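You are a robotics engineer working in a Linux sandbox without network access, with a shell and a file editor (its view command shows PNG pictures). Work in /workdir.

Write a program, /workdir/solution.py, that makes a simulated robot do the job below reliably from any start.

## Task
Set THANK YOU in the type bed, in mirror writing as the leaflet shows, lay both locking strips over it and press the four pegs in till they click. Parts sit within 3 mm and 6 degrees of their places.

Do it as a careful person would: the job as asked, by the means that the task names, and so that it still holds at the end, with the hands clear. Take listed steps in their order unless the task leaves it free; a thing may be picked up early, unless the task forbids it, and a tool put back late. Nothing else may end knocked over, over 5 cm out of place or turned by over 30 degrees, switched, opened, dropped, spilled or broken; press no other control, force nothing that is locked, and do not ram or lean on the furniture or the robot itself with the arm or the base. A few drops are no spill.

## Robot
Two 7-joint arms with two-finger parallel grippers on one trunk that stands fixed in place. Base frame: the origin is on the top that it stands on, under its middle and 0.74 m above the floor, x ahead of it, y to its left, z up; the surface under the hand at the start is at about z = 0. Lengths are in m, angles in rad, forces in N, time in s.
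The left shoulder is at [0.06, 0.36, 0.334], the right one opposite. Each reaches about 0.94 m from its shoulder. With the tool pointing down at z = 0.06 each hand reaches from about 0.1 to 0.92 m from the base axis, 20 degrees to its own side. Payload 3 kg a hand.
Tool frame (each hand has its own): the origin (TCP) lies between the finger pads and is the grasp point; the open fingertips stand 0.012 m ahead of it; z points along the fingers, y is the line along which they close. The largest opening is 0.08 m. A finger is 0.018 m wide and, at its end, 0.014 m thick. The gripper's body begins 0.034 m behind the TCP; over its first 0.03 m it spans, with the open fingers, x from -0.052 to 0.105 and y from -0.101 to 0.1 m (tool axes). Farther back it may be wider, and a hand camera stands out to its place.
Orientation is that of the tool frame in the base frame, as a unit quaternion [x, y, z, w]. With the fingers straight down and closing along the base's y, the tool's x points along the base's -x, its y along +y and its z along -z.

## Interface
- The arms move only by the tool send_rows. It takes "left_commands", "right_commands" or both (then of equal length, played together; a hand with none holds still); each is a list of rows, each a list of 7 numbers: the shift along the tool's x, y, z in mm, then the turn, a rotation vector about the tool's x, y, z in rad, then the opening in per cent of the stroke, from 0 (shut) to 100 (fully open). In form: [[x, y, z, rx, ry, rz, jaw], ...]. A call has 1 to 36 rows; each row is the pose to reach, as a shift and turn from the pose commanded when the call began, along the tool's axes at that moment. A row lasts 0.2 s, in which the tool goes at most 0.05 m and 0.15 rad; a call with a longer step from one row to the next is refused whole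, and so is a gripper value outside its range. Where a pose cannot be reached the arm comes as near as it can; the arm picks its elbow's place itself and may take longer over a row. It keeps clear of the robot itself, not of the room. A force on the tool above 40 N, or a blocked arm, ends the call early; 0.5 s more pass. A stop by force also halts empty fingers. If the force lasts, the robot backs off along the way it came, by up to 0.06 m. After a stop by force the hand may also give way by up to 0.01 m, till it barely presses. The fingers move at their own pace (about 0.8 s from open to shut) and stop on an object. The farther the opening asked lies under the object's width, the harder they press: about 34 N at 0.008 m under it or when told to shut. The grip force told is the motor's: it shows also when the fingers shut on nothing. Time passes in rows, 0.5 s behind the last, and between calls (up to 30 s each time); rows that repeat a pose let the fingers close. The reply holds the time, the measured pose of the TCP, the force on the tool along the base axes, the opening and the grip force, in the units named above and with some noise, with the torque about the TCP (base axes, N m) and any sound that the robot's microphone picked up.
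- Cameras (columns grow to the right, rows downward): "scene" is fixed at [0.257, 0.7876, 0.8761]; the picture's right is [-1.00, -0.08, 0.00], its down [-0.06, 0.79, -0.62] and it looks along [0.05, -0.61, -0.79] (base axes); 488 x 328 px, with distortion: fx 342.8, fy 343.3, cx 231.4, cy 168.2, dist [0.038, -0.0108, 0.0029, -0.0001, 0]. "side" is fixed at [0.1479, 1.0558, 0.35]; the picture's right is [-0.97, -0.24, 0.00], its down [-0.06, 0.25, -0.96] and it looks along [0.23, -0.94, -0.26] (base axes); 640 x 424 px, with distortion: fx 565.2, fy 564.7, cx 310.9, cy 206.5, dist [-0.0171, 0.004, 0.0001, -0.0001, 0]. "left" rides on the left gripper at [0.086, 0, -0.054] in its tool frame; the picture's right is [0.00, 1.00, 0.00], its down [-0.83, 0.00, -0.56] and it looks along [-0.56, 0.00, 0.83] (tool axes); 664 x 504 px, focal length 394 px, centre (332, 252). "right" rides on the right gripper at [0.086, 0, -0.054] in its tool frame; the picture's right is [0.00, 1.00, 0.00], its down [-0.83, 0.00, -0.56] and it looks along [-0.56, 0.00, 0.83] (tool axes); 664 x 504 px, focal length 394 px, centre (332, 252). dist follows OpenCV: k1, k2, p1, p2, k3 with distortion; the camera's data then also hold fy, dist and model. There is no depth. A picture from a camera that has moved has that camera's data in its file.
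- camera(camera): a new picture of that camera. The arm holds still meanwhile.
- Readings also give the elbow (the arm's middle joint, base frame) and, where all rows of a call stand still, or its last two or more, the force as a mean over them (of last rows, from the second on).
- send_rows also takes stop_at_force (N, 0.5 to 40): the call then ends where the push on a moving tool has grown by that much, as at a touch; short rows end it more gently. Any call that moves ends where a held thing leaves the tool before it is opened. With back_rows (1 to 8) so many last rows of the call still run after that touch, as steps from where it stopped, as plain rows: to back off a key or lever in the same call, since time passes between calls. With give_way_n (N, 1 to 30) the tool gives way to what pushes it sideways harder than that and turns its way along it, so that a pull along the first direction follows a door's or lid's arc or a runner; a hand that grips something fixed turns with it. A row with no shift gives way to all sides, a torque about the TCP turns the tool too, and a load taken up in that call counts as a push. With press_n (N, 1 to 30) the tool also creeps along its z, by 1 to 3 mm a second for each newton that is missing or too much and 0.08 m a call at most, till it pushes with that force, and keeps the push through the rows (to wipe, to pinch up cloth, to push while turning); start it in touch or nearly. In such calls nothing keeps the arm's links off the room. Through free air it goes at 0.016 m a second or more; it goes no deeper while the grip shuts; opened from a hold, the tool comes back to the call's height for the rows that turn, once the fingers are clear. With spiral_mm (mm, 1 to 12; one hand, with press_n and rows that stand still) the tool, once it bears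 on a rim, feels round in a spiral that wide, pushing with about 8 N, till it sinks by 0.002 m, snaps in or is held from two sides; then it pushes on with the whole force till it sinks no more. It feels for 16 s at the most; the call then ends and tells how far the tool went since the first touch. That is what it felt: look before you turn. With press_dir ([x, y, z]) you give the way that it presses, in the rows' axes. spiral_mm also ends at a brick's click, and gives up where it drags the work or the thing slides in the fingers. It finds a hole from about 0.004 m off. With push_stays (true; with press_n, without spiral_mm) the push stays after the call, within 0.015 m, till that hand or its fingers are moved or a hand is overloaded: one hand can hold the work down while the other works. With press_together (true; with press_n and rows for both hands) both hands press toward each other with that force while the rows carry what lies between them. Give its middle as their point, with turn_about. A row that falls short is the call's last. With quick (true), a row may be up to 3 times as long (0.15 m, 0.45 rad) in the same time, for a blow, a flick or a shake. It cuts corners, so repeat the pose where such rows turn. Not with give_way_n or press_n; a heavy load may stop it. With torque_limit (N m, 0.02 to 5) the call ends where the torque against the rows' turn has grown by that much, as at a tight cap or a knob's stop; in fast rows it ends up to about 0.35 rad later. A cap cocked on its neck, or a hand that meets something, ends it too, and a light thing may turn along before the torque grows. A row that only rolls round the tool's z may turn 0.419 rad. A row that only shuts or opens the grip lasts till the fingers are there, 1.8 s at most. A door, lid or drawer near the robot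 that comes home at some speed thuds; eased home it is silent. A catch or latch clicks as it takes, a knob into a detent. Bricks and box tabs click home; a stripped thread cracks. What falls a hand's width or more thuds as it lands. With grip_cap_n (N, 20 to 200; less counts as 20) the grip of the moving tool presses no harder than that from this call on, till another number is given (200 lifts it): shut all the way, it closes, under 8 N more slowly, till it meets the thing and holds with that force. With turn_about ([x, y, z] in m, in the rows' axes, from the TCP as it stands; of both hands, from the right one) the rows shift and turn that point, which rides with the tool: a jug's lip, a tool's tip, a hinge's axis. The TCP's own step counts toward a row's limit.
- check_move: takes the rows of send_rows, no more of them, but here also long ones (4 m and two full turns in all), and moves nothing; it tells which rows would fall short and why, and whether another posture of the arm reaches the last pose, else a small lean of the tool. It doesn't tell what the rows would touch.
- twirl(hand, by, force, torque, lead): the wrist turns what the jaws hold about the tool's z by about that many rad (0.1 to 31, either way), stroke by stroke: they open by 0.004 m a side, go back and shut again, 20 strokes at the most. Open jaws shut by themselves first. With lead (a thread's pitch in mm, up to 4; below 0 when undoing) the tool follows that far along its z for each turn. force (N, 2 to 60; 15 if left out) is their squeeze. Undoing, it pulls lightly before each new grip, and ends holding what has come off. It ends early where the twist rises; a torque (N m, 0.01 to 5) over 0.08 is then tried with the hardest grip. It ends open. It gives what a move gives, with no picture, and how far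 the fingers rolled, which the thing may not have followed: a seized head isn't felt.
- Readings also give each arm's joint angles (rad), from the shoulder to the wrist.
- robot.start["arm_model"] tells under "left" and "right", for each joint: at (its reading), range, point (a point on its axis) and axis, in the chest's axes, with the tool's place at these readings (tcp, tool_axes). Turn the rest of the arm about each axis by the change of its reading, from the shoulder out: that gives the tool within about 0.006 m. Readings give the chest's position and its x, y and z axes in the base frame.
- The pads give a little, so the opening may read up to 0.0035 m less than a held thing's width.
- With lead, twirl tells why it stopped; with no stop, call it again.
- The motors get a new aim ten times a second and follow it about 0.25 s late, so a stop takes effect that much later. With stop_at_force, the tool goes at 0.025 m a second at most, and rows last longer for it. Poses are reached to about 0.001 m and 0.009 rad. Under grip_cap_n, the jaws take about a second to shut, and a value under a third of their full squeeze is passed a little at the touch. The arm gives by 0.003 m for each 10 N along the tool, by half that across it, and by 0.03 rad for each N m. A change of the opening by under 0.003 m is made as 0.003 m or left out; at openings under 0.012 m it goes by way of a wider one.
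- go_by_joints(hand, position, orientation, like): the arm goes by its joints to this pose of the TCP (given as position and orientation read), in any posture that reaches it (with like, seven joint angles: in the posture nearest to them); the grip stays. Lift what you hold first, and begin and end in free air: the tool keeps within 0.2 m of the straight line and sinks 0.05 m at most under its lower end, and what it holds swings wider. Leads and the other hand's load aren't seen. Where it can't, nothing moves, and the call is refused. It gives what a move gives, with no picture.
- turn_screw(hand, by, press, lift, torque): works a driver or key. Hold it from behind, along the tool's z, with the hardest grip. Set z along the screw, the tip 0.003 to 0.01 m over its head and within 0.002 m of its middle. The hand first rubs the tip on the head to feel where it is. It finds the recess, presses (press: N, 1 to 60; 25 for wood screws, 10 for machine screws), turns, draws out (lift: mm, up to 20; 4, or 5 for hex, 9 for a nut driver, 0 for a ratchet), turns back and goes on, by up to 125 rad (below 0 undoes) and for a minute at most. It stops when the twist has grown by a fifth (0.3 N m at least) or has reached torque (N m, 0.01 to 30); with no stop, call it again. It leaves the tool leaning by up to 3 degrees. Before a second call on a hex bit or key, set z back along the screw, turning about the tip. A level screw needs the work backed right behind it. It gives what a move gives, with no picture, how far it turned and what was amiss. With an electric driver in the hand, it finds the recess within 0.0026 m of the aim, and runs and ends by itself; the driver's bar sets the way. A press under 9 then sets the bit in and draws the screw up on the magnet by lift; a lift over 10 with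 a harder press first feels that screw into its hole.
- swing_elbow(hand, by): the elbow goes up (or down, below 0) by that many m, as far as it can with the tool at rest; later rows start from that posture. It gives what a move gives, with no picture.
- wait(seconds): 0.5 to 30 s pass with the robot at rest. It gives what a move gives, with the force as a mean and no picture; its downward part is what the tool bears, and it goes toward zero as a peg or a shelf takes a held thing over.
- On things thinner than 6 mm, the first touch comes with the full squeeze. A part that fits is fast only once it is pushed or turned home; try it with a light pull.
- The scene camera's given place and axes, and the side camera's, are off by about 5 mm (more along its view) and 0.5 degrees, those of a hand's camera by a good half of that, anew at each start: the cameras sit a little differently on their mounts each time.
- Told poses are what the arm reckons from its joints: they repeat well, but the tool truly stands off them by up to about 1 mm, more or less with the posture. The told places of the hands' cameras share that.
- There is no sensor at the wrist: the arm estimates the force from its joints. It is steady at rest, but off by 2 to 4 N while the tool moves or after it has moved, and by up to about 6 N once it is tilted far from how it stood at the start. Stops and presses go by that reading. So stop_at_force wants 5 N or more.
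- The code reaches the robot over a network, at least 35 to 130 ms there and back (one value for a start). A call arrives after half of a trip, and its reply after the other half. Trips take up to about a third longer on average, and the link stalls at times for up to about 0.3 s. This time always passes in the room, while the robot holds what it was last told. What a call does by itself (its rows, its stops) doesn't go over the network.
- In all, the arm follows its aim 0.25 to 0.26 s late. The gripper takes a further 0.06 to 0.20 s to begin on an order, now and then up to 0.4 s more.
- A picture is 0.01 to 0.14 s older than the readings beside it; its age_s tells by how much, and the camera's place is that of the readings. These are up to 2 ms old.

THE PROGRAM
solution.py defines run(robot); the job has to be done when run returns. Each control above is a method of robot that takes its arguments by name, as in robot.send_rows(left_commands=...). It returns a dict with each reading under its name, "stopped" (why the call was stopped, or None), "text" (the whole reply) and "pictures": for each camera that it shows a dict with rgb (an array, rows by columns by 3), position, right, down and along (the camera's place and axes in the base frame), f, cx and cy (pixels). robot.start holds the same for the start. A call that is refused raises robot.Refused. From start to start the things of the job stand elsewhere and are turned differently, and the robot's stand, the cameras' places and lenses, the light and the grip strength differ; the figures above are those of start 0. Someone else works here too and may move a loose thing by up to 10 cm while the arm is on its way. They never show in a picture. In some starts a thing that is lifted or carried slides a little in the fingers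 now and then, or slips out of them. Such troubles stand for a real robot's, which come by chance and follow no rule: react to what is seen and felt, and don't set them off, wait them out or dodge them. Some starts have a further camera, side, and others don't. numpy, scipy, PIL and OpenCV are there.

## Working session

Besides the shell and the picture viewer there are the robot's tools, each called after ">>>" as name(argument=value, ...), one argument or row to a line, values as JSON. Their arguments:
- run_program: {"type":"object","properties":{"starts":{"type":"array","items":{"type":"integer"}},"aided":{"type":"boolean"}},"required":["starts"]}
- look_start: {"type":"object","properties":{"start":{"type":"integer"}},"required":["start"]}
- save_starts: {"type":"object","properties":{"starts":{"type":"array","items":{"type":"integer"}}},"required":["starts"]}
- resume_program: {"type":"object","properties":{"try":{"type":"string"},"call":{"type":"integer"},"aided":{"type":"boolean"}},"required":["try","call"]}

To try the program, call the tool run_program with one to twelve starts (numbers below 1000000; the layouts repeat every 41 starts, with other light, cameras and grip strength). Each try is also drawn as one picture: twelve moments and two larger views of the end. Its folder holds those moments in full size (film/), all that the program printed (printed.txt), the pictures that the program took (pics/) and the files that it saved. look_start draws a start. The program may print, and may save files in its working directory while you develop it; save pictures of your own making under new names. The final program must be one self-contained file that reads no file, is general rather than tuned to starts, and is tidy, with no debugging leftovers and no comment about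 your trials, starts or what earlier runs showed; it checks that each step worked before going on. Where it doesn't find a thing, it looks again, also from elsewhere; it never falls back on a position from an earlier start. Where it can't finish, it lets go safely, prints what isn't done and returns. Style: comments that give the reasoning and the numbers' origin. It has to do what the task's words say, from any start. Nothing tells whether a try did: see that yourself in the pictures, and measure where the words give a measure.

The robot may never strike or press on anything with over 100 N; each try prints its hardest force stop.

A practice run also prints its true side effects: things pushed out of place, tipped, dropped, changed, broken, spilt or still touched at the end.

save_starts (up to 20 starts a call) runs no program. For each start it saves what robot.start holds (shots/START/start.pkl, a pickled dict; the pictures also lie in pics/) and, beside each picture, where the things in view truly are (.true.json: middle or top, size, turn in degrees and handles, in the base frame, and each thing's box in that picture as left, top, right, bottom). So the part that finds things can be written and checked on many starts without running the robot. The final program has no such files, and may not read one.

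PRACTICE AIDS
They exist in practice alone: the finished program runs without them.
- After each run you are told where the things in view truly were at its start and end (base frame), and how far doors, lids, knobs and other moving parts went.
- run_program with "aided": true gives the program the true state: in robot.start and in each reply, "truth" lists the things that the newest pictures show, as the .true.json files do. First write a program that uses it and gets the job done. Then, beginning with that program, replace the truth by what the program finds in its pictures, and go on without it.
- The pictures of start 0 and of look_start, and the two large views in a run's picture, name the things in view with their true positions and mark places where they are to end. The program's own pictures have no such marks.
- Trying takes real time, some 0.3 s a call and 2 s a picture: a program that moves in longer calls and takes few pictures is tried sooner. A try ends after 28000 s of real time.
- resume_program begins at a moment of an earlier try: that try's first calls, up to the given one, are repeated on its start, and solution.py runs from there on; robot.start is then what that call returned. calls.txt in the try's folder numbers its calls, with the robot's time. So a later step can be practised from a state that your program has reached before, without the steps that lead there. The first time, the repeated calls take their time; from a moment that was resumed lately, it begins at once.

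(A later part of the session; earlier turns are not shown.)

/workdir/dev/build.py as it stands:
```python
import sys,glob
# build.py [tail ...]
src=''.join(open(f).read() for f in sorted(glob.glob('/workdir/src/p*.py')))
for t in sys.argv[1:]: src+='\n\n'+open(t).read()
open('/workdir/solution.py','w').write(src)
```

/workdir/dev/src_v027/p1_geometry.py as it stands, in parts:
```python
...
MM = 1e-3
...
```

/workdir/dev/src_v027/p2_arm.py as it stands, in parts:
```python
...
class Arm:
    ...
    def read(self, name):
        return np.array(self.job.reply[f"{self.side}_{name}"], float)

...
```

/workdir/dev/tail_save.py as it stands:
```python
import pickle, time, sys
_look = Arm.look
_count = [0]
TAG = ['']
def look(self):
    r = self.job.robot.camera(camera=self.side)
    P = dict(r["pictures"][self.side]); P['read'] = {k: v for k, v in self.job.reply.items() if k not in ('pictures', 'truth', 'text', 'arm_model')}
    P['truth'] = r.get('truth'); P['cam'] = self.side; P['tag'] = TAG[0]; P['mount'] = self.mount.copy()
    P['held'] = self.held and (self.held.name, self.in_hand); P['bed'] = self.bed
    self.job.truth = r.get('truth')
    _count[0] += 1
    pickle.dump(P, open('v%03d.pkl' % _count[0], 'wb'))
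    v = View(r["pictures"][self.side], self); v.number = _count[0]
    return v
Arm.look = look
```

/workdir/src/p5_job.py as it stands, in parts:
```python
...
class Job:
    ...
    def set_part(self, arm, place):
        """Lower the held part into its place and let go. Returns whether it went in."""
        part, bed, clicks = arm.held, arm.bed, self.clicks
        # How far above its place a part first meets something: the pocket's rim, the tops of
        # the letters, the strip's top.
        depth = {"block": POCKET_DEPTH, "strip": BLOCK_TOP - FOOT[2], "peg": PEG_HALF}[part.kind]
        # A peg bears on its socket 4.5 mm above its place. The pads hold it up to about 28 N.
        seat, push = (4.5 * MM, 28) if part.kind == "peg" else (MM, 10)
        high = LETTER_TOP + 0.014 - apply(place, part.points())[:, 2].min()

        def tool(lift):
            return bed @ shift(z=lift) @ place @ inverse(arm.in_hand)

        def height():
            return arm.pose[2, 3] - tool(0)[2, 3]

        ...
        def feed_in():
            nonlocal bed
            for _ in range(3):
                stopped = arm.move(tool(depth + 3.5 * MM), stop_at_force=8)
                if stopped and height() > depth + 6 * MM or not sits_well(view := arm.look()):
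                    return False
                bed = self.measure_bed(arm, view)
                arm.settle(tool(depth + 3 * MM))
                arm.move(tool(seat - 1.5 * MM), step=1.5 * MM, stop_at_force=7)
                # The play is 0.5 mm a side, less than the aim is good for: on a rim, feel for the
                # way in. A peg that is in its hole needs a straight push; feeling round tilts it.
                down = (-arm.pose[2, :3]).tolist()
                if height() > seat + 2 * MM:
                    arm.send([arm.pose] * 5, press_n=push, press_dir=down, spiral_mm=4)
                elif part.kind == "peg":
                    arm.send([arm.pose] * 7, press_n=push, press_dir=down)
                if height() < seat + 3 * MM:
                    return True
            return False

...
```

```bash
cd /workdir; python - <<'E'
p='src/p5_job.py'; s=open(p).read()
s=s.replace('''else (MM, 10)''','''else (0, 10)''').replace('tool(seat - 1.5 * MM)','tool(seat - 0.5 * MM)')
s=s.replace('''                if height() < seat + 3 * MM:
''','''                if height() < max(seat + 2 * MM, 4 * MM):   # the height is good to about 2 mm
''')
open(p,'w').write(s)
E
sed -n 80,140p dev/mock.py; cat dev/sum.py
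```

```text
            d,an=apart(last,P)
            if d>0.0501 or an>0.1501: raise s.Refused(f'step {d} {an}')
            s.t+=max(0.2,d/0.025 if stop_at_force else 0); last=P
            q=s.F[a].solve(s.q[a],P)
            if q is None: s.notes.append('SHORT'); break
            s.q[a]=q; s.watch(a,'R')
        s.t+=0.7; P=s.pose(a)
        if spiral_mm:
            p=next(p for p in s.T.parts if p.holder and a in p.holder); s.t+=6
            s.q[a]=s.F[a].trace(s.q[a],shift(z=PEG_PLACES[0][2,3]-p.pose[2,3])@P); s.watch(a,'R'); more['heard']='snap'
        if abs(jaws[-1]-s.ask[a])>1e-6:
            s.ask[a]=jaws[-1]; s.t+=0.5
            for p in s.T.parts:
                if p.holder and a in p.holder and jaws[-1]>s.w[a]:
                    del p.holder[a]; p.placed=not p.holder and (abs(apply(inverse(s.T.bed),p.pose[:3,3])[:2])<np.array(BED_SIZE)/2).all() and p.pose[2,3]<0.04
                    if not p.holder and not p.placed and apply(p.pose,p.points())[:,2].min()>0.004: s.notes.append('DROPPED '+p.name)
            s.w[a]=jaws[-1]
            if jaws[-1]==0:
                for p in s.T.parts:
                    if not p.placed and Obstacles(p.solids()).distances(apply(P,[(0,0,0.008)])).min()<0.001:
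                        p.holder=(p.holder or {})|{a:inverse(P)@p.pose}; s.w[a]=s.grasp.width-0.001
        return s.reply(**more)
    def camera(s,camera):
        s.count('P'); s.count('P'+s.tag); C=s.pose(camera)@CAMERA_IN_TOOL
        return dict(pictures={camera:dict(rgb=np.zeros((504,664,3),np.uint8),position=C[:3,3],right=C[:3,0],down=C[:3,1],along=C[:3,2],f=394,cx=332,cy=252)})
    tag=''
def visible(view,p):
    place=p.pose[:3,3]+[0,0,BLOCK_TOP*(p.name in STROKES)]
    sol=W.T.tall_solids()+[b._replace(pad=7*MM) for o in W.T.parts if o is not p and o.kind=='block' for b in o.solids()]
    return (not p.holder and not p.placed and view.distance(place)<0.52 and Obstacles(sol,view.links).let_see(view.pose[:3,3],place+[0,0,0.005])[0] and in_plain_view(view,p.name,p.pose))
def find_bed(view):
    return Fit(W.T.bed,0.9,400) if view.clear(view.project(apply(W.T.bed,slab(BED_SIZE,[BED_TOP])))).all() else Fit(None,0,0)
def find_leaflet(views,bed): return Fit(W.T.leaflet,0.9,100)
def fit_mount(arm,views,bed):
    if len(views)<4: W.notes.append(f'cal{arm.side[0]}{len(views)}')
    return Fit(bed,0.9,100)
def find_rack(views): return W.T.rack
def sight_parts(view,table): return [Sighting(p.name,p.pose.copy(),0.9,view.distance(p.pose[:3,3])) for p in W.T.parts if visible(view,p)]
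def fit(views,shapes,pose,*a,**k):
    n=next((n for n in SHAPES if SHAPES[n] is shapes[0]),None)
    ok=n is None or any(p.name==n and np.linalg.norm(p.pose[:3,3]-pose[:3,3])<0.004 for p in W.T.parts)
    return Fit(pose.copy(),0.9 if ok else 0.2,100)
def stray_spots(view,name,table):
    known=[p for p in table.parts if p.name==name]
    return [view.project(p.pose[:3,3]+[0,0,.02*(name in STROKES)]) for p in W.T.parts if p.name==name and visible(view,p) and not any(np.linalg.norm(k.pose[:3,3]-p.pose[:3,3])<0.01 for k in known)]
def search_pose(*a): return Fit(None,0,0)
Job.shows_set=lambda self,view,name,place:any(p.name==name and np.linalg.norm(p.pose[:3,3]-(W.T.bed@place)[:3,3])<0.003 for p in W.T.parts) and bool(view.clear(view.project((W.T.bed@place)[:3,3]+[0,0,.01])))
_grip=Arm.grip
def grip(self,part,grasp,in_hand): W.grasp=grasp; return _grip(self,part,grasp,in_hand)
Arm.grip=grip
def wrapm(cls,n,sym=None):
    f=getattr(cls,n)
    def g(self,*a,**k):
        old=W.tag
        if cls is Job: W.tag=n[:4] if n in('survey','search','inspect','calibrate') else old
        if n=='pick': W.target=a[0]
        if sym: W.notes.append(sym(self,*a))
        if VERB: print(f'{W.t:.0f}',n,getattr(self,'side',''),[str(x) if isinstance(x,(Part,str)) else x[:3,3] if isinstance(x,np.ndarray) and x.shape==(4,4) else '' for x in a],flush=True)
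        try: return f(self,*a,**k)
        except Setback as e:
            if not getattr(e,'told',0): e.told=1; W.notes.append(f'[{e}]')
# sum.py runs... : one screen per try: only what was out of the ordinary
import sys,re,glob
for d in sys.argv[1:]:
  for d in sorted(glob.glob(f'/workdir/runs/{d}*')):
    L=open(d+'/log.txt').read().split('\n'); out=[]; cur=''
    calls=open(d+'/calls.txt').read().strip().split('\n')[-1].split()
    print('==',d.split('/')[-1],calls[:2],open(d+'/printed.txt').read().strip()[:300])
    last=''
    for i,l in enumerate(L):
        t=l.strip(); m=re.match(r'#(\d+) (\w+) +(\w*)',t)
        if m and m[2]=='bring': cur+=f' |{m[3]}#{m[1]}'
        elif m and m[2]=='grip':
            g=re.search(r'Grasp\((\w+) w(\d+) <\[.*?\] \[(.*?)\]',t); cur+=f' {m[3][0]}{"" if g[1]=="top" else g[1][:2]}'
        elif m and m[2] in('put_down','search','press','survey','examine','empty_hands','inspect'): cur+={'put_down':'~'}.get(m[2],' '+m[2].upper()+'#'+m[1])
        elif t.startswith('!!') and t!=last: cur+=f'\n   [{t[3:110]}]'; last=t
        elif 'UNSEEN' in t: cur+=' UNSEEN'
        elif ' CPU ' in t: cur+=' cpu'+t.split()[-1]
        elif t.startswith('-> False'): cur+=' False'
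        elif 'heard' in t: cur+=' '+re.search(r"'heard': (.*?)[,}]",t)[1]
        elif 'REFUSED' in t: cur+='R'
        elif 'ODD' in t: cur+='o' if 'None' in t else '\n   {'+t[:220]+'}'
        elif ' check ' in t: cur+='x'
        elif 'spiral' in t: cur+='@'
        elif 'Traceback' in t: cur+='\n'+'\n'.join(L[-8:]); break
        elif 'send_rows' in t and re.search(r'w[\d.]+ +\S',t) and 'changed by as much' not in t: cur+='\n   {'+t[:170]+'}'
        if m: last=''
    cur=re.sub(r'(EXAMINE#\d+)[oRx]*( cpu\d+)?(?:[oRx]* EXAMINE#\d+[oRx]*(?: cpu\d+)?){2,}',lambda m:f'{m[1]}..x{m[0].count("EXAMINE")}',cur).replace('the commanded pose is now the','').replace('the force on the tool','F')
    print(cur)
```

```bash
cd /workdir; python dev/build.py dev/tail_save.py dev/tail_log.py; python -c "import ast;ast.parse(open('solution.py').read())"
```

```text
(no output)
```

>>> run_program(
  starts=[10,7,34,5],
)

```text
start 10: the program ran to its end; ended at 944 s after 650 calls; force stops 0; side effects: none; picture: runs/028_start10/film.png
truly, at the start (base frame, m): letter t block middle [0.147, 0.163, 0.019], turned 133.0 degrees; letter h block middle [0.164, 0.028, 0.019], turned -15.0 degrees; letter a block middle [0.405, 0.236, 0.019], turned -23.0 degrees; letter n block middle [0.14, -0.169, 0.019], turned -79.0 degrees; letter k block middle [0.328, 0.319, 0.019], turned 179.0 degrees; long locking strip middle [0.301, 0.519, 0.004], turned -5.0 degrees; letter y block middle [0.302, -0.029, 0.019], turned 105.0 degrees; letter o block middle [0.156, 0.083, 0.019], turned 160.0 degrees; letter u block middle [0.428, 0.028, 0.019], turned 71.0 degrees; short locking strip middle [0.419, 0.17, 0.004], turned -2.0 degrees; locking peg middle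 [0.358, -0.204, 0.009], turned 25.0 degrees; locking peg middle [0.337, -0.086, 0.009], turned -166.0 degrees; locking peg middle [0.447, 0.079, 0.009], turned 20.0 degrees; locking peg middle [0.089, 0.013, 0.009], turned 43.0 degrees; leaflet middle [0.614, 0.15, 0.133], turned -90.0 degrees; letter e block middle [0.235, 0.46, 0.019], turned -75.0 degrees
truly, at the end (base frame, m): letter t block middle [0.289, 0.09, 0.031], turned -90.0 degrees; letter h block middle [0.289, 0.12, 0.031], turned -90.0 degrees; letter a block middle [0.289, 0.15, 0.031], turned -90.0 degrees; letter n block middle [0.289, 0.18, 0.031], turned -90.0 degrees; letter k block middle [0.289, 0.21, 0.031], turned -90.0 degrees; long locking strip middle [0.29, 0.15, 0.03], turned -90.0 degrees; letter y block middle [0.231, 0.12, 0.031], turned -90.0 degrees; letter o block middle [0.231, 0.15, 0.031], turned 90.0 degrees; letter u block middle [0.231, 0.18, 0.031], turned -90.0 degrees; short locking strip middle [0.231, 0.15, 0.03], turned 90.0 degrees; locking peg middle [0.231, 0.09, 0.034], turned 89.0 degrees; locking peg middle [0.289, 0.24, 0.035], turned 74.0 degrees; locking peg middle [0.231, 0.21, 0.034], turned -77.0 degrees; locking peg middle [0.289, 0.06, 0.034], turned -75.0 degrees; letter e block middle [0.235, 0.46, 0.019], turned -75.0 degrees
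Done: THANK YOU is set, both strips lie over it and all four pegs clicked.

start 7: the program ran to its end; ended at 3149 s after 1795 calls; force stops 0; side effects: none; picture: runs/028_start7/film.png
truly, at the start (base frame, m): letter t block middle [0.301, 0.327, 0.019], turned 171.0 degrees; letter h block middle [0.506, -0.179, 0.019], turned 157.0 degrees; letter a block middle [0.469, 0.35, 0.019], turned -98.0 degrees; letter n block middle [0.189, 0.048, 0.019], turned -14.0 degrees; letter k block middle [0.509, 0.188, 0.019], turned -174.0 degrees; long locking strip middle [0.076, 0.209, 0.004], turned 5.0 degrees; letter y block middle [0.339, -0.132, 0.019], turned -140.0 degrees; letter o block middle [0.328, 0.255, 0.019], turned 86.0 degrees; letter u block middle [0.238, -0.255, 0.019], turned 64.0 degrees; short locking strip middle [0.413, 0.153, 0.004], turned 93.0 degrees; locking peg middle [0.161, -0.007, 0.009], turned 139.0 degrees; locking peg middle [0.489, -0.07, 0.009], turned -49.0 degrees; locking peg middle [0.465, 0.063, 0.009], turned -72.0 degrees; locking peg middle [0.283, -0.206, 0.009], turned -169.0 degrees; letter e block middle [0.285, 0.41, 0.019], turned -75.0 degrees; leaflet middle [0.664, 0.1, 0.133], turned -90.0 degrees
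truly, at the end (base frame, m): letter t block middle [0.309, 0.337, 0.011], turned -45.0 degrees; letter h block middle [0.339, 0.07, 0.031], turned -90.0 degrees; letter a block middle [0.339, 0.1, 0.031], turned -90.0 degrees; letter n block middle [0.339, 0.13, 0.031], turned 89.0 degrees; letter k block middle [0.339, 0.16, 0.031], turned -90.0 degrees; long locking strip middle [0.076, 0.209, 0.004], turned 5.0 degrees; letter y block middle [0.281, 0.07, 0.031], turned -90.0 degrees; letter o block middle [0.281, 0.1, 0.031], turned 90.0 degrees; letter u block middle [0.281, 0.13, 0.031], turned -91.0 degrees; short locking strip middle [0.413, 0.153, 0.004], turned 93.0 degrees; locking peg middle [0.161, -0.007, 0.009], turned 139.0 degrees; locking peg middle [0.489, -0.07, 0.009], turned -49.0 degrees; locking peg middle [0.465, 0.063, 0.009], turned -72.0 degrees; locking peg middle [0.283, -0.206, 0.009], turned -169.0 degrees; letter e block middle [0.285, 0.41, 0.019], turned -75.0 degrees; leaflet middle [0.664, 0.1, 0.133], turned -90.0 degrees
Traceback (most recent call last):
  File "solution.py", line 2221, in look
    r = self.job.robot.camera(camera=self.side)
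  File "solution.py", line 2304, in g
    if time.time() - _T0 > 2400: raise SystemError('real time is up')
                                 ^^^^^^^^^^^^^^^^^^^^^^^^^^^^^^^^^^^^
SystemError: real time is up

start 34: the program ran to its end; ended at 902 s after 639 calls; force stops 0; side effects: none; picture: runs/028_start34/film.png
truly, at the start (base frame, m): letter t block middle [0.366, 0.271, 0.019], turned -128.0 degrees; letter h block middle [0.324, -0.443, 0.019], turned 80.0 degrees; letter a block middle [0.288, 0.141, 0.019], turned 106.0 degrees; letter n block middle [0.342, -0.151, 0.019], turned 61.0 degrees; letter k block middle [0.231, 0.141, 0.019], turned -180.0 degrees; long locking strip middle [0.463, 0.347, 0.004], turned 85.0 degrees; letter y block middle [0.465, -0.377, 0.019], turned -60.0 degrees; letter u block middle [0.464, -0.131, 0.019], turned 176.0 degrees; short locking strip middle [0.371, 0.13, 0.004], turned 100.0 degrees; locking peg middle [0.291, -0.18, 0.009], turned -156.0 degrees; locking peg middle [0.362, -0.069, 0.009], turned 121.0 degrees; locking peg middle [0.299, -0.239, 0.009], turned -72.0 degrees; locking peg middle [0.475, -0.044, 0.009], turned -124.0 degrees; leaflet middle [0.609, -0.021, 0.133], turned -91.0 degrees; letter l block middle [0.23, -0.245, 0.019], turned -110.0 degrees; carton of blank cards middle [0.64, -0.62, 0.035], turned -83.0 degrees
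truly, at the end (base frame, m): letter t block middle [0.289, -0.06, 0.031], turned -90.0 degrees; letter h block middle [0.289, -0.03, 0.031], turned -90.0 degrees; letter a block middle [0.289, 0.0, 0.031], turned -90.0 degrees; letter n block middle [0.289, 0.03, 0.031], turned 90.0 degrees; letter k block middle [0.289, 0.06, 0.031], turned -90.0 degrees; long locking strip middle [0.289, 0.0, 0.03], turned -90.0 degrees; letter y block middle [0.231, -0.03, 0.031], turned -90.0 degrees; letter o block middle [0.231, 0.0, 0.031], turned 90.0 degrees; letter u block middle [0.231, 0.03, 0.031], turned -90.0 degrees; short locking strip middle [0.23, 0.0, 0.03], turned 90.0 degrees; locking peg middle [0.289, -0.09, 0.034], turned 93.0 degrees; locking peg middle [0.289, 0.09, 0.035], turned 91.0 degrees; locking peg middle [0.231, 0.06, 0.034], turned 76.0 degrees; locking peg middle [0.231, -0.06, 0.034], turned 106.0 degrees
Done: THANK YOU is set, both strips lie over it and all four pegs clicked.

start 5: the program ran to its end; ended at 1640 s after 1065 calls; force stops 0; side effects: none; picture: runs/028_start5/film.png
truly, at the start (base frame, m): letter t block middle [0.453, 0.28, 0.019], turned 166.0 degrees; letter h block middle [0.431, 0.209, 0.019], turned -22.0 degrees; letter a block middle [0.286, 0.355, 0.019], turned 115.0 degrees; letter n block middle [0.343, -0.25, 0.019], turned 143.0 degrees; letter k block middle [0.349, 0.338, 0.019], turned 87.0 degrees; long locking strip middle [0.473, 0.486, 0.004], turned 175.0 degrees; letter y block middle [0.5, -0.051, 0.019], turned -111.0 degrees; letter o block middle [0.532, 0.162, 0.019], turned 82.0 degrees; letter u block middle [0.125, 0.032, 0.019], turned -47.0 degrees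; short locking strip middle [0.431, 0.067, 0.004], turned 118.0 degrees; locking peg middle [0.524, -0.187, 0.009], turned -74.0 degrees; locking peg middle [0.517, 0.052, 0.009], turned 136.0 degrees; locking peg middle [0.523, -0.099, 0.009], turned 82.0 degrees; locking peg middle [0.375, -0.085, 0.009], turned -15.0 degrees; leaflet middle [0.664, 0.089, 0.133], turned -90.0 degrees; carton of blank cards middle [0.69, -0.52, 0.035], turned -83.0 degrees
truly, at the end (base frame, m): letter t block middle [0.339, 0.04, 0.031], turned -90.0 degrees; letter h block middle [0.339, 0.07, 0.031], turned -90.0 degrees; letter a block middle [0.339, 0.1, 0.031], turned -90.0 degrees; letter n block middle [0.339, 0.13, 0.031], turned 90.0 degrees; letter k block middle [0.339, 0.16, 0.031], turned -90.0 degrees; long locking strip middle [0.339, 0.1, 0.03], turned 90.0 degrees; letter y block middle [0.281, 0.07, 0.031], turned -90.0 degrees; letter o block middle [0.281, 0.1, 0.031], turned -90.0 degrees; letter u block middle [0.281, 0.13, 0.031], turned -90.0 degrees; short locking strip middle [0.28, 0.099, 0.03], turned 90.0 degrees; locking peg middle [0.281, 0.04, 0.034], turned 14.0 degrees; locking peg middle [0.339, 0.19, 0.035], turned 76.0 degrees; locking peg middle [0.281, 0.16, 0.034], turned 72.0 degrees; locking peg middle [0.339, 0.01, 0.034], turned -87.0 degrees; letter e block middle [0.285, 0.41, 0.019], turned -75.0 degrees
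Done: THANK YOU is set, both strips lie over it and all four pegs clicked.
```

```bash
cd /workdir; python dev/sum.py 028
```

```text
== 028_start10 ['649', '943.6'] Done: THANK YOU is set, both strips lie over it and all four pegs clicked.
 SURVEY#21Roo |T#69 r~ r@ |H#116 l@ |A#144 l |N#169 l~ r@ |K#219 r |Y#246 r |O#272 r@ |U#298 r INSPECT#324 |long#330 lo |short#357 r INSPECT#385 |peg#390 lloo r@ PRESS#428 'snap' |peg#435 rsk~ rlo l 'snap' |peg#498 lup~
   {ODD joints 0.08 stopped (left hand): the held thing left the tool;  measured one}
   [Lost a peg slipped out of the left hand] SEARCH#514 EXAMINE#516 llo
   {#533 t771.6 send_rows left {} [412.2 125.5  66.6] F [-0.1  0.4 -0.5] w0.0  the held thing left the tool; }
   [Lost a peg slipped out of the left hand] SEARCH#534 EXAMINE#536 llo
   {#552 t794.6 send_rows left {} [409.5 148.3  66.7] F [-0.4  0.6  1. ] w0.0  the held thing left the tool; }
   [Lost a peg slipped out of the left hand] SEARCH#553 EXAMINE#555 lloo r 'snap' |peg#599 lloo r 'snap' INSPECT#643
== 028_start34 ['637', '901.9'] Done: THANK YOU is set, both strips lie over it and all four pegs clicked.
oo SURVEY#20o |T#53 l |H#79 r~RR l@ |A#138 l~ l |N#184o r~ r@ |K#233 r~ r |Y#278 r |O#304 r~ l |U#352 r@ INSPECT#378 |long#383 l |short#409 lo INSPECT#435 |peg#437 lloo r 'snap' |peg#477 lloo r@ PRESS#516 'snap' |peg#521 lloo r 'snap' |peg#564 rsk~ lloo r 'snap' INSPECT#632
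== 028_start5 ['1062', '1639.5'] Done: THANK YOU is set, both strips lie over it and all four pegs clicked.
 SURVEY#20o |T#47 l |H#73o l |A#97 r~RRR 'thud'
   [Lost block A slipped out of the right hand] SEARCH#124o EXAMINE#139 SEARCH#167 EXAMINE#191 cpu8 lsk~
   [Lost block A may have rolled over] SEARCH#232 EXAMINE#234 rup False
   [Lost block A was missed] SEARCH#263 EXAMINE#268 cpu8 rup False
   [Lost block A was missed] SEARCH#299 EXAMINE#304 cpu9 lup False
   [Lost block A was missed] SEARCH#337 EXAMINE#340 lsk~
   [Lost block A may have rolled over] SEARCH#377 EXAMINE#379 lloo r~ r@ |N#459 l |K#487 r |Y#516 r~ r |O#562 l~ l |U#611o l~ r INSPECT#660 |long#665 l False
   [Lost the long strip did not stay in its place] SEARCH#689 EXAMINE#691 cpu10 l |short#731 l INSPECT#756 |peg#758 lloo r@ PRESS#798 'snap' |peg#805 rloo lo 'snap' |peg#841 rsk~ lloo r 'snap' |peg#910 rloo l
   {ODD joints 0.55 stopped (left hand): the held thing left the tool;  measured one} 'thud'
   [Lost a peg slipped out of the left hand] SEARCH#940 EXAMINE#943 lbo rup~ rloo l
   {ODD joints 0.04 stopped (left hand): the held thing left the tool;  measured one} 'thud'
   [Lost a peg slipped out of the left hand] SEARCH#1009o EXAMINE#1016 lloo r 'snap' INSPECT#1058
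== 028_start7 ['1793', '3148.9'] Traceback (most recent call last):
  File "solution.py", line 2221, in look
    r = self.job.robot.camera(camera=self.side)
  File "solution.py", line 2304, in g
    if time.time() - _T0 > 2400: raise SystemError('real time is up')
                                 ^^^^^^^^^^^^^^^^^^^^^^^^^^^^^^^^^^^
 SURVEY#20o |T#56RRx
   [Setback the right hand did not get there: the robot refused] r~
   {ODD joints 1.30 stopped (right hand): the held thing left the tool;  measured one}
   [Lost block T slipped out of the right hand] SEARCH#84 EXAMINE#91 EXAMINE#95 cpu8 rup~
   [Lost block T may have rolled over] SEARCH#133 EXAMINE#142 cpu8 rup~
   [Lost block T may have rolled over] SEARCH#176 EXAMINE#192 rup~
   [Lost block T may have rolled over] SEARCH#228 EXAMINE#244 rup~
   [Lost block T may have rolled over] SEARCH#280 EXAMINE#296 cpu8 rup~
   [Lost block T may have rolled over] SEARCH#332 EXAMINE#348 rup~
   [Lost block T may have rolled over] SEARCH#384 EXAMINE#400 cpu8 rup~
   [Lost block T may have rolled over] SEARCH#435 EXAMINE#451 rup~
   [Lost block T may have rolled over] SEARCH#487 EXAMINE#503 cpu9 rup~
   [Lost block T may have rolled over] SEARCH#538 EXAMINE#554 cpu8 rup~
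   [Lost block T may have rolled over] SEARCH#590 EXAMINE#606 cpu8 rup~
   [Lost block T may have rolled over] EMPTY_HANDS#642
   [Setback block T is not in its place: block T may have rolled over] |H#642 r |A#666 l@ |N#695 r |K#723 r |Y#747 r |O#773 r@ |U#798 l~ l@ INSPECT#848ooo |T#889 SEARCH#889 EXAMINE#891 rup~
   [Lost block T may have rolled over] SEARCH#924 EXAMINE#940 rup~
   [Lost block T may have rolled over] SEARCH#976 EXAMINE#992 rup~
   [Lost block T may have rolled over] SEARCH#1028 EXAMINE#1044 cpu8 rup~
   [Lost block T may have rolled over] SEARCH#1080 EXAMINE#1096 rup~
   [Lost block T may have rolled over] SEARCH#1130 EXAMINE#1146 cpu8 rup~
   [Lost block T may have rolled over] SEARCH#1180 EXAMINE#1196 cpu9 rup~
   [Lost block T may have rolled over] SEARCH#1232 EXAMINE#1248 cpu8 rup~
   [Lost block T may have rolled over] SEARCH#1284 EXAMINE#1300 cpu9 rup~
   [Lost block T may have rolled over] SEARCH#1334 EXAMINE#1350 rup~
   [Lost block T may have rolled over] SEARCH#1386 EXAMINE#1393 EXAMINE#1406 rup~
   [Lost block T may have rolled over] SEARCH#1441 EXAMINE#1457 cpu8 rup~
   [Lost block T may have rolled over] EMPTY_HANDS#1492
   [Setback block T is not in its place: block T may have rolled over] INSPECT#1492ooo |T#1538 SEARCH#1538 EXAMINE#1540 cpu9 rup~
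   [Lost block T may have rolled over] SEARCH#1573 EXAMINE#1589 cpu9 rup~
   [Lost block T may have rolled over] SEARCH#1625 EXAMINE#1632 EXAMINE#1645 cpu8 rup~
   [Lost block T may have rolled over] SEARCH#1681 EXAMINE#1697 cpu9 rup~
   [Lost block T may have rolled over] SEARCH#1731 EXAMINE#1738 EXAMINE#1751 cpu9 rup~
   [Lost block T may have rolled over] SEARCH#1787
   [SystemError real time is up]
  File "solution.py", line 2221, in look
    r = self.job.robot.camera(camera=self.side)
  File "solution.py", line 2304, in g
    if time.time() - _T0 > 2400: raise SystemError('real time is up')
                                 ^^^^^^^^^^^^^^^^^^^^^^^^^^^^^^^^^^^^
SystemError: real time is up
END calls 1796
```

```bash
cd /workdir; awk '/^#56 bring/,/#228 search/' runs/028_start7/log.txt | cut -c1-250 | head -90
```

```text
#56 bring  T <[60. 29. 12.] [-0.  0.  0.]>
  #56 pick  T<[299.7 328.    0. ] [171.   0.   0.]> <[60. 29. 12.] [-0.  0.  0.]>
    #56 picking 
      -> (left, Grasp(top w24 <[-1.3  0.  31.9] [ 180.    0. -165.]>)) 0.1s
    #56 park right array
      #58 REFUSED go_by_joints it found no way there; nothing moved
      #62 REFUSED go_by_joints it found no way there; nothing moved
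      #63 check right 20 row 9: the arm would meet the other arm; short by 0.005 m and 0.017 rad; another
      !! Setback the right hand did not get there: the robot refused
    #63 picking 
      -> (right, Grasp(top w20 <[ 0.   1.  31.6] [-90.   0. 168.]>)) 0.1s
    #63 park left array
    #74 measure  view21 T<[299.7 328.    0. ] [171.   0.   0.]>
    #77 t140.1 send_rows right {'stop_at_force': 10} [300.  323.6  32.2] F [ 0.1 -1.2  0.8] w31.4  
    #80 grip right T<[300.6 325.2   0. ] [171.1   0.    0. ]> Grasp(top w20 <[ 0.   1.  31.6] [-90.   0. 168.]>) <[ 5.3 -0.6 30.6] [ -90.2  -12.2 -179.7]>
      -> True 
    -> right 
  #82 put_down  right <[60. 29. 12.] [-0.  0.  0.]>
    #82 resting  right
      -> <[336.5 309.1   0. ] [89.9  0.   0. ]> 0.1s
    ODD joints 1.30 stopped (right hand): the held thing left the tool; the commanded pose is now the measured one
    #83 t147.7 go_by_joints right {} [303.3 314.3  89.9] F [-0.8  0.3 -0.1] w0.0  the held thing left the tool; the commanded pose is now the 
    !! Lost block T slipped out of the right hand
  #84 search  T [0.3 0.3 0.1]
    #84 park right array
    #91 examine  T view23 [238.5 161.1]
    #95 examine  T view23 [372.7  14.4]
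      #97 park left array
      #102 park right array
      #110 park left array
      search_pose (23, 26, 27, 28, 29) T [372.7  14.4] Fit(<[269.5 320.3  13.3] [-103.5    1.4   94.8]> 0.76 286) 7.9s
      -> <[269.5 320.3  13.3] [-103.5    1.4   94.8]> 
    -> T<[269.5 320.3  13.3] [-103.5    1.4   94.8]> 
  #114 pick  T<[269.5 320.3  13.3] [-103.5    1.4   94.8]> <[60. 29. 12.] [-0.  0.  0.]>
    #114 picking 
      -> (right, Grasp(upper w24 <[-5.  0. 26.] [180.   0. -90.]>)) 0.0s
    #115 CPU 8
    #118 measure  view31 T<[269.5 320.3  13.3] [-103.5    1.4   94.8]>
    #121 t225.1 send_rows right {'stop_at_force': 10} [263.5 294.3  17.2] F [-0.7 -0.9 -0.2] w35.0  
    #122 grip right T<[269.5 320.3  13.3] [-103.5    1.4   94.8]> Grasp(upper w24 <[-5.  0. 26.] [180.   0. -90.]>) <[-25.9  -0.    4.7] [-179.9   -0.1  -89.9]>
      -> True 
    -> right 
  #124 put_down  right <[60. 29. 12.] [-0.  0.  0.]>
    #124 resting  right
      -> <[306.5 313.1  12. ] [89.9  0.  90. ]> 0.1s
    #124 park left array
       best best Fit(<[306.1 311.5  65.2] [90.1 -0.2 91.4]> 0.97 70)
       in hand view32 ok off grasp [-1.5 -0.3 -0.5 -0.2 -1.3 -0.1]
    #130 t240.0 send_rows right {'stop_at_force': 8} [307.5 340.8  22.3] F [ 0.9  0.4 -0.5] w23.4  
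    #131 t241.9 send_rows right {'stop_at_force': 6} [307.2 341.   18.4] F [2.1 1.1 2.8] w23.4  
    !! Lost block T may have rolled over
  #133 search  T [0.3 0.3 0. ]
    #133 park right array
    #142 examine  T view35 [318.9 185.7]
      #148 park left array
      search_pose (35, 36, 37, 38, 39) T [318.9 185.7] Fit(<[306.8 316.3  14.7] [90.1 -0.6 99.7]> 0.69 313) 8.1s
      -> <[306.8 316.3  14.7] [90.1 -0.6 99.7]> 
    -> T<[306.8 316.3  14.7] [90.1 -0.6 99.7]> 
  #155 pick  T<[306.8 316.3  14.7] [90.1 -0.6 99.7]> <[60. 29. 12.] [-0.  0.  0.]>
    #155 picking 
      -> (right, Grasp(upper w24 <[-6.9  0.  24.7] [180.   0. -75.]>)) 0.0s
    #155 park left array
      #156 CPU 8
    #160 measure  view41 T<[306.8 316.3  14.7] [90.1 -0.6 99.7]>
    #163 t308.8 send_rows right {'stop_at_force': 10} [306.4 341.3  18.2] F [-0.1 -0.7 -1.2] w35.3  
    #166 grip right T<[306.8 316.3  14.7] [90.1 -0.6 99.7]> Grasp(upper w24 <[-6.9  0.  24.7] [180.   0. -75.]>) <[-25.9  -0.2  -0.1] [-179.6   -0.3  -75.3]>
      -> True 
    -> right 
  #168 put_down  right <[60. 29. 12.] [-0.  0.  0.]>
    #168 resting  right
      -> <[324.9 320.7  12. ] [134.9   0.   90. ]> 0.0s
       best best Fit(<[324.6 319.7  64.2] [135.5   0.   86.8]> 0.99 67)
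       in hand view42 ok off grasp [-0.5 -1.4 -2.3  0.   3.4 -0.5]
    #173 t326.4 send_rows right {'stop_at_force': 8} [307.8 339.7  23.5] F [ 0.   0.  -1.4] w23.9  
    #174 t328.2 send_rows right {'stop_at_force': 6} [308.  340.4  18. ] F [0.6 0.2 2.6] w23.9  
    !! Lost block T may have rolled over
  #176 search  T [0.3 0.3 0. ]
    #176 park right array
    #192 examine  T view48 [326.8 201.9]
      #192 park right array
      #200 park left array
      #205 park left array
      search_pose (48, 49, 50, 51, 52) T [326.8 201.9] Fit(<[323.9 323.2  13.3] [134.4   1.1  96.9]> 0.72 314) 7.9s
      -> <[323.9 323.2  13.3] [134.4   1.1  96.9]> 
    -> T<[323.9 323.2  13.3] [134.4   1.1  96.9]> 
  #208 pick  T<[323.9 323.2  13.3] [134.4   1.1  96.9]> <[60. 29. 12.] [-0.  0.  0.]>
    #208 picking 
      -> (right, Grasp(upper w24 <[-6.9  0.  24.7] [180.   0. -75.]>)) 0.0s
    #208 park left array
    #213 measure  view54 T<[323.9 323.2  13.3] [134.4   1.1  96.9]>
```

```bash
cd /workdir; awk '/^#97 bring/,/^#459 bring/' runs/028_start5/log.txt | cut -c1-250 | grep -v " park " | head -130
```

```text
#97 bring  A <[ 0. 29. 12.] [-0.  0.  0.]>
  #97 pick  A<[284.7 353.6   0. ] [114.7   0.    0. ]> <[ 0. 29. 12.] [-0.  0.  0.]>
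    #97 picking 
      -> (right, Grasp(top w20 <[-0.  -1.  31.6] [ 90.   0. 168.]>)) 0.1s
    #106 measure  view27 A<[284.7 353.6   0. ] [114.7   0.    0. ]>
    #109 t163.6 send_rows right {'stop_at_force': 10} [287.3 356.1  33.1] F [-0.9  1.  -1.2] w31.3  
    #110 grip right A<[285.8 355.6   0. ] [114.8   0.    0. ]> Grasp(top w20 <[-0.  -1.  31.6] [ 90.   0. 168.]>) <[ 5.6 -0.2 31. ] [  89.9   11.9 -180. ]>
      -> True 
    -> right 
  #112 put_down  right <[ 0. 29. 12.] [-0.  0.  0.]>
    #112 resting  right
      -> <[307.2 280.5   0. ] [179.9   0.    0. ]> 0.1s
      #113 REFUSED go_by_joints it found no way there; nothing moved
      #116 REFUSED go_by_joints it found no way there; nothing moved
    #122 REFUSED go_by_joints it found no way there; nothing moved
    #124 t188.7 send_rows right {} [469.8 221.2 203.6] F [-1.6  1.6  1. ] w0.0 {'heard': 'thud'} the held thing left the tool; the commanded pose is now the 
    !! Lost block A slipped out of the right hand
  #124 search  A [0.5 0.2 0.2]
    ODD joints 0.18 None
    #134 t211.1 go_by_joints left {} [521.6 275.8 203.7] F [ 1.9 -0.1 -1. ] w31.3  
    #139 examine  A view32 [649.8 297.2]
      search_pose (32, 33, 34, 35, 36) A [649.8 297.2] Fit(<[629.3 117.4  36.5] [-114.4   59.5   26.3]> 0.32 244) 7.2s
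  #167 search  A
    #191 examine  A view51 [461.1 331.3]
      search_pose (51, 52, 53, 54, 55) A [461.1 331.3] Fit(<[550.5 141.8  16.1] [-176.7   83.9 -178. ]> 0.76 311) 7.9s
      -> <[550.5 141.8  16.1] [-176.7   83.9 -178. ]> 
    -> A<[550.5 141.8  16.1] [-176.7   83.9 -178. ]> 
  #209 pick  A<[550.5 141.8  16.1] [-176.7   83.9 -178. ]> <[ 0. 29. 12.] [-0.  0.  0.]>
    #209 picking 
      -> (left, Grasp(skew w41 <[-0.6 10.6 18.2] [-139.3  -82.    28.7]>)) 0.1s
      #210 CPU 8
    #216 measure  view57 A<[550.5 141.8  16.1] [-176.7   83.9 -178. ]>
    #219 t367.7 send_rows left {'stop_at_force': 10} [551.  122.4  26.4] F [-0.5  0.4  2.5] w52.2  
    #222 grip left A<[550.5 141.8  16.1] [-176.7   83.9 -178. ]> Grasp(skew w41 <[-0.6 10.6 18.2] [-139.3  -82.    28.7]>) <[ 3.1 19.1  7.9] [117.1 -76.3 -58.5]>
      -> True 
    -> left 
  #224 put_down  left <[ 0. 29. 12.] [-0.  0.  0.]>
    #224 resting  left
      -> <[501.7 112.2  16. ] [-131.8   83.9 -178. ]> 4.8s
    #229 t384.3 send_rows left {'stop_at_force': 8} [516.3  99.6  30.3] F [-0.1 -1.8  2.7] w36.4  
    #230 t386.1 send_rows left {'stop_at_force': 6} [516.2  99.5  24.5] F [ 0.  -0.9  1.3] w36.4  
    !! Lost block A may have rolled over
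  #232 search  A [0.5 0.1 0. ]
    #234 examine  A view59 [327.  303.9]
      search_pose (59, 60, 61, 62, 63) A [327.  303.9] Fit(<[503.5 111.1  16.3] [-139.1   83.4 -177.4]> 0.76 311) 7.2s
      -> <[503.5 111.1  16.3] [-139.1   83.4 -177.4]> 
    -> A<[503.5 111.1  16.3] [-139.1   83.4 -177.4]> 
  #249 pick  A<[503.5 111.1  16.3] [-139.1   83.4 -177.4]> <[ 0. 29. 12.] [-0.  0.  0.]>
    #249 picking 
      -> (right, Grasp(upper w20 <[ 0.   7.9 23.5] [ 90.   0. -60.]>)) 0.0s
    #254 measure  view65 A<[503.5 111.1  16.3] [-139.1   83.4 -177.4]>
    #257 t438.4 send_rows right {'stop_at_force': 10} [519.3  93.4  22.6] F [-2.6 -0.2  0. ] w31.0  
    #260 grip right A<[503.5 111.1  16.3] [-139.1   83.4 -177.4]> Grasp(upper w20 <[ 0.   7.9 23.5] [ 90.   0. -60.]>) <[-24.4  -0.7  -4.8] [-89.5 -60.4  -0. ]>
      -> False 
    !! Lost block A was missed
  #263 search  A [0.5 0.1 0. ]
    #268 examine  A view66 [325.4 268. ]
      search_pose (66, 67, 68, 69, 70) A [325.4 268. ] Fit(<[502.8 110.4  16.4] [-140.4   83.  -176.1]> 0.79 312) 8.0s
      -> <[502.8 110.4  16.4] [-140.4   83.  -176.1]> 
    -> A<[502.8 110.4  16.4] [-140.4   83.  -176.1]> 
  #284 pick  A<[502.8 110.4  16.4] [-140.4   83.  -176.1]> <[ 0. 29. 12.] [-0.  0.  0.]>
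    #284 picking 
      -> (right, Grasp(upper w20 <[ 0.   7.9 22.7] [ 90.   0. -48.]>)) 0.0s
    #285 CPU 8
    #290 measure  view72 A<[502.8 110.4  16.4] [-140.4   83.  -176.1]>
    #293 t503.4 send_rows right {'stop_at_force': 10} [518.8  94.3  21.8] F [-4.3 -1.1  1.6] w31.0  
    #296 grip right A<[502.8 110.4  16.4] [-140.4   83.  -176.1]> Grasp(upper w20 <[ 0.   7.9 22.7] [ 90.   0. -48.]>) <[-22.5  -0.1  -9. ] [-89.7 -48.   -0. ]>
      -> False 
    !! Lost block A was missed
  #299 search  A [0.5 0.1 0. ]
    #304 examine  A view73 [327.7 268.8]
      search_pose (73, 74, 75, 76, 77) A [327.7 268.8] Fit(<[502.5 110.   16.4] [-132.7   83.6  176.1]> 0.79 314) 9.0s
      -> <[502.5 110.   16.4] [-132.7   83.6  176.1]> 
    -> A<[502.5 110.   16.4] [-132.7   83.6  176.1]> 
  #320 pick  A<[502.5 110.   16.4] [-132.7   83.6  176.1]> <[ 0. 29. 12.] [-0.  0.  0.]>
    #320 picking 
      -> (left, Grasp(upper w20 <[ 0.   7.9 23.5] [ 90.   0. -60.]>)) 0.0s
      #321 CPU 9
    #328 measure  view79 A<[502.5 110.   16.4] [-132.7   83.6  176.1]>
    #331 t579.4 send_rows left {'stop_at_force': 10} [519.1  93.1  22.8] F [-0.5  2.   1. ] w31.3  
    #334 grip left A<[502.5 110.   16.4] [-132.7   83.6  176.1]> Grasp(upper w20 <[ 0.   7.9 23.5] [ 90.   0. -60.]>) <[-25.    0.6  -4.2] [-90.6 -60.2  -0.6]>
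      -> False 
    !! Lost block A was missed
  #337 search  A [0.5 0.1 0. ]
    #340 examine  A view80 [328.6 266.1]
      search_pose (80, 81, 82, 83, 84) A [328.6 266.1] Fit(<[503.1 110.5  16.2] [-134.2   83.5  177.5]> 0.78 314) 6.6s
      -> <[503.1 110.5  16.2] [-134.2   83.5  177.5]> 
    -> A<[503.1 110.5  16.2] [-134.2   83.5  177.5]> 
  #356 pick  A<[503.1 110.5  16.2] [-134.2   83.5  177.5]> <[ 0. 29. 12.] [-0.  0.  0.]>
    #356 picking 
      -> (left, Grasp(skew w24 <[-0.   7.8  6.8] [-89.9  -1.7  83.5]>)) 0.0s
    #362 measure  view86 A<[503.1 110.5  16.2] [-134.2   83.5  177.5]>
    #365 t639.4 send_rows left {'stop_at_force': 10} [508.1 104.6  23.8] F [-0.2  0.3  2.3] w35.3  
    #368 grip left A<[503.1 110.5  16.2] [-134.2   83.5  177.5]> Grasp(skew w24 <[-0.   7.8  6.8] [-89.9  -1.7  83.5]>) <[ 7.5 -0.6  6.9] [ 89.3 -83.5  -2.5]>
      -> True 
    -> left 
  #370 put_down  left <[ 0. 29. 12.] [-0.  0.  0.]>
    #370 resting  left
      -> <[479.2 100.4  16.3] [-89.3  83.5 177.5]> 4.2s
    #374 t654.3 send_rows left {'stop_at_force': 8} [485.9 100.1  28.8] F [-0.7  0.   3.1] w24.1  
    #375 t656.1 send_rows left {'stop_at_force': 6} [486.6 100.6  22.9] F [0.7 0.3 2.2] w24.1  
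    !! Lost block A may have rolled over
  #377 search  A [0.5 0.1 0. ]
    #379 examine  A view88 [365.5 284.3]
      search_pose (88, 89, 90, 91, 92) A [365.5 284.3] Fit(<[478.8 100.5  16.6] [ -93.6   83.7 -177.1]> 0.76 304) 7.2s
      -> <[478.8 100.5  16.6] [ -93.6   83.7 -177.1]> 
    -> A<[478.8 100.5  16.6] [ -93.6   83.7 -177.1]> 
  #394 pick  A<[478.8 100.5  16.6] [ -93.6   83.7 -177.1]> <[ 0. 29. 12.] [-0.  0.  0.]>
    #394 picking 
      -> (left, Grasp(lower w24 <[0. 5. 5.] [-90.   0.  90.]>)) 0.0s
    #401 measure  view94 A<[478.8 100.5  16.6] [ -93.6   83.7 -177.1]>
    #404 t704.5 send_rows left {'stop_at_force': 10} [484.4 100.3  22.7] F [ 2.2 -0.6  1.3] w34.9  
    #407 grip left A<[478.8 100.5  16.6] [ -93.6   83.7 -177.1]> Grasp(lower w24 <[0. 5. 5.] [-90.   0.  90.]>) <[5.  0.2 5.1] [ 54.4 -89.8 -35.5]>
      -> True 
    -> left 
  #409 hand_over  left <[ 0. 29. 12.] [-0.  0.  0.]>
    #409 meeting  left
      -> (<[420.   0. 110.] [-90.   0. 135.]>, Grasp(top w20 <[ 0.  0. 30.] [ 90.   0. 180.]>)) 0.0s
    ODD joints 0.20 None
    #413 t720.7 go_by_joints right {} [419.9 -66.7 169.9] F [1.9 2.1 0.7] w31.0  
    fit (view95) red moved [-0.2 -0.2 -0.3] [ 1.1  0.7 -0. ] 0.88 81
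    #417 t724.4 send_rows right {'stop_at_force': 10} [420.1 -43.2 144.8] F [0.8 2.7 1.3] w34.9  
    fit (view95, view96) red moved [ 0.3 -0.2 -0.3] [-0.7 -0.1 -0. ] 0.85 157
    #419 t726.5 send_rows right {'stop_at_force': 10} [420.2 -21.2 123.7] F [-0.2  2.1  2.4] w34.9  
    #419 grip right A<[478.8 100.5  16.6] [ -93.6   83.7 -177.1]> Grasp(top w20 <[ 0.  0. 30.] [ 90.   0. 180.]>) <[ 0.7 -0.1 29.7] [  89.8    0.4 -180. ]>
      -> True 
    -> right 
  #422 put_down  right <[ 0. 29. 12.] [-0.  0.  0.]>
    #422 resting  right
      -> <[306.5 -79.5   0. ] [-135.1    0.     0. ]> 0.0s
```

```bash
cd /workdir; for d in runs/028_start{10,34,5}; do echo "== $d"; grep -B4 -A0 -E "press_n': 28" $d/log.txt | grep -E "send_rows|in hand" | sed -E "s/send_rows //; s/the force on.*/STOP/; s/^ *//; s/it sank.*//" | cut -c1-175;  grep -E "best press|stop_at_force': (22|32|35)" $d/log.txt | cut -c1-150; done
```

```text
== runs/028_start10
in hand view71 ok off grasp [-1.   0.9  0.4  0.6  0.7  0. ]
#425 t618.8 right {'stop_at_force': 7} [288.9 238.4  58.2] F [-2.1 -1.9  0.4] w16.4  STOP
#426 t626.7 right {'press_n': 28, 'spiral_mm': 4} [288.9 242.2  49.2] F [-1.4 -0.3 -0.8] w16.4 {'first touch': [-0.0001, 0.0037, -0.0083]} 
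in hand view79 ok off grasp [-0.2  0.7  1.7  0.4 -0.2  0. ]
#495 t717.9 left {'stop_at_force': 7} [288.8  61.2  60.7] F [1.2 1.  1.7] w16.4  STOP
#496 t722.1 left {'press_n': 28, 'spiral_mm': 4} [288.8  60.   47.3] F [ 0.9 -0.4  0.2] w16.4 {'first touch': [0.0002, -0.0011, -0.0115], 'heard': 'snap'} 
in hand view96 ok off grasp [-0.2  1.1  0.4  0.4  0.3 -0. ]
#596 t855.0 right {'stop_at_force': 7} [231.1 209.7  57.3] F [-0.2 -0.4 -0.8] w16.6  STOP
#597 t860.8 right {'press_n': 28, 'spiral_mm': 4} [231.  209.8  46.3] F [-0.9  0.3  0.8] w16.4 {'first touch': [0.0, 0.0001, -0.0109], 'heard': 'snap'} 
in hand view101 ok off grasp [-0.4  0.7  0.2  0.4  0.4 -0. ]
#640 t923.9 right {'stop_at_force': 7} [231.1  89.   58.3] F [-1.9 -0.2  1.3] w16.6  STOP
#641 t927.7 right {'press_n': 28, 'spiral_mm': 4} [231.1  89.1  47.7] F [-0.3 -0.9 -0.6] w16.6 {'first touch': [-0.0001, 0.0, -0.0091], 'heard': 'snap'} 
         best press Fit(<[288.2 240.7  37.1] [-89.9   1.   -5.3]> 0.96 120)
      #432 t634.8 send_rows right {'stop_at_force': 22} [289.4 240.1  61.7] F [-0.2 -0.5  0.7] w0.0  the force on the tool changed by as much as was a
      #434 t639.7 send_rows right {'stop_at_force': 32} [288.  240.6  59.2] F [-0.5 -1.6  1. ] w0.0 {'heard': 'snap'} the force on the tool changed by
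== runs/028_start34
in hand view76 ok off grasp [-0.7 -0.4  0.4 -0.1 -0.1 -0. ]
#474 t652.4 right {'stop_at_force': 7} [288.9  90.9  58.9] F [-3.6 -0.2  1.4] w16.7  STOP
#475 t659.9 right {'press_n': 28, 'spiral_mm': 4} [288.8  90.4  46.7] F [-3.8  0.6  0.7] w16.7 {'first touch': [-0.0002, -0.0006, -0.0116], 'heard': 'snap'} 
in hand view81 ok off grasp [ 0.3 -0.3 -0.6  0.   0.1 -0. ]
#513 t715.1 right {'stop_at_force': 7} [288.9 -88.   56.1] F [-3.3  0.3 -0.8] w16.7  STOP
#514 t724.1 right {'press_n': 28, 'spiral_mm': 4} [288.6 -88.   50.6] F [-1.9 -0.5 -1.8] w16.4 {'first touch': [-0.0006, -0.0004, -0.0045]} 
in hand view87 ok off grasp [-0.7 -0.4  0.7  0.   0.5 -0. ]
#561 t789.6 right {'stop_at_force': 7} [230.7  60.9  57.8] F [-4.2  1.  -1.3] w16.4  STOP
#562 t793.4 right {'press_n': 28, 'spiral_mm': 4} [230.7  60.8  47.2] F [-3.3  2.2 -0.5] w16.4 {'first touch': [0.0, -0.0001, -0.01], 'heard': 'snap'} 
in hand view95 ok off grasp [ 0.4 -0.7 -0.7 -0.1  0.7 -0. ]
#629 t882.0 right {'stop_at_force': 7} [230.9 -56.8  55. ] F [-5.9  2.5  5.5] w16.4  
#630 t885.5 right {'press_n': 28, 'spiral_mm': 4} [230.6 -58.2  47. ] F [-1.7  0.3  0.6] w16.4 {'first touch': [0.0, -0.0014, -0.0082], 'heard': 'snap'} 
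         best press Fit(<[289.5 -87.3  36.6] [-89.9   1.   -1.9]> 0.92 120)
      #520 t732.1 send_rows right {'stop_at_force': 22} [290.3 -88.3  58.8] F [-2.6  1.1 -0.4] w0.0 {'heard': 'snap'} the force on the tool changed by
== runs/028_start5
in hand view152 ok off grasp [-1.5 -0.2  0.2  0.2  0.2  0. ]
#795 t1234.2 right {'stop_at_force': 7} [338.8 190.   57.9] F [-1.7  1.9  0.7] w16.6  STOP
#796 t1251.4 right {'press_n': 28, 'spiral_mm': 4} [338.5 194.1  51.6] F [ 0.6 -3.9  6.9] w16.6 {'first touch': [0.0, 0.0043, -0.006]} 
in hand view158 ok off grasp [ 0.8  0.2  0.2  0.3  0.4 -0. ]
#838 t1311.5 left {'stop_at_force': 7} [338.7   9.   57.8] F [0.2 0.5 3.3] w16.6  STOP
#839 t1316.0 left {'press_n': 28, 'spiral_mm': 4} [338.6   9.3  48.2] F [-1.3  2.6  3.5] w16.6 {'first touch': [-0.0002, 0.0002, -0.0094], 'heard': 'snap'} 
in hand view166 ok off grasp [-1.1  0.3 -0.   0.5  0.1  0. ]
#907 t1406.1 right {'stop_at_force': 7} [280.9 159.8  54.2] F [-2.9 -0.7  7.6] w16.6  
#908 t1408.1 right {'press_n': 28} [281.  160.5  47.6] F [-5.1 -7.2 26.9] w16.6 {'heard': 'snap'} 
in hand view187 ok off grasp [-0.9  0.2 -0.   0.1 -0.1  0. ]
#1055 t1618.8 right {'stop_at_force': 7} [280.8  39.5  58.9] F [-3.4 -1.5  2.1] w16.6  STOP
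#1056 t1623.0 right {'press_n': 28, 'spiral_mm': 4} [280.8  39.2  48. ] F [-3.8 -1.   3.2] w16.6 {'first touch': [0.0, -0.0002, -0.0104], 'heard': 'snap'} 
         best press Fit(<[338.6 193.7  39. ] [-100.1    1.1   -1.7]> 0.69 120)
      #802 t1259.7 send_rows right {'stop_at_force': 22} [339.7 191.4  64.3] F [-0.2  1.9  3.1] w0.0  the force on the tool changed by as much as was 
      #804 t1264.2 send_rows right {'stop_at_force': 32} [339.1 189.5  59.3] F [-1.9 -0.1  0.8] w0.0 {'heard': 'snap'} the force on the tool changed b
```

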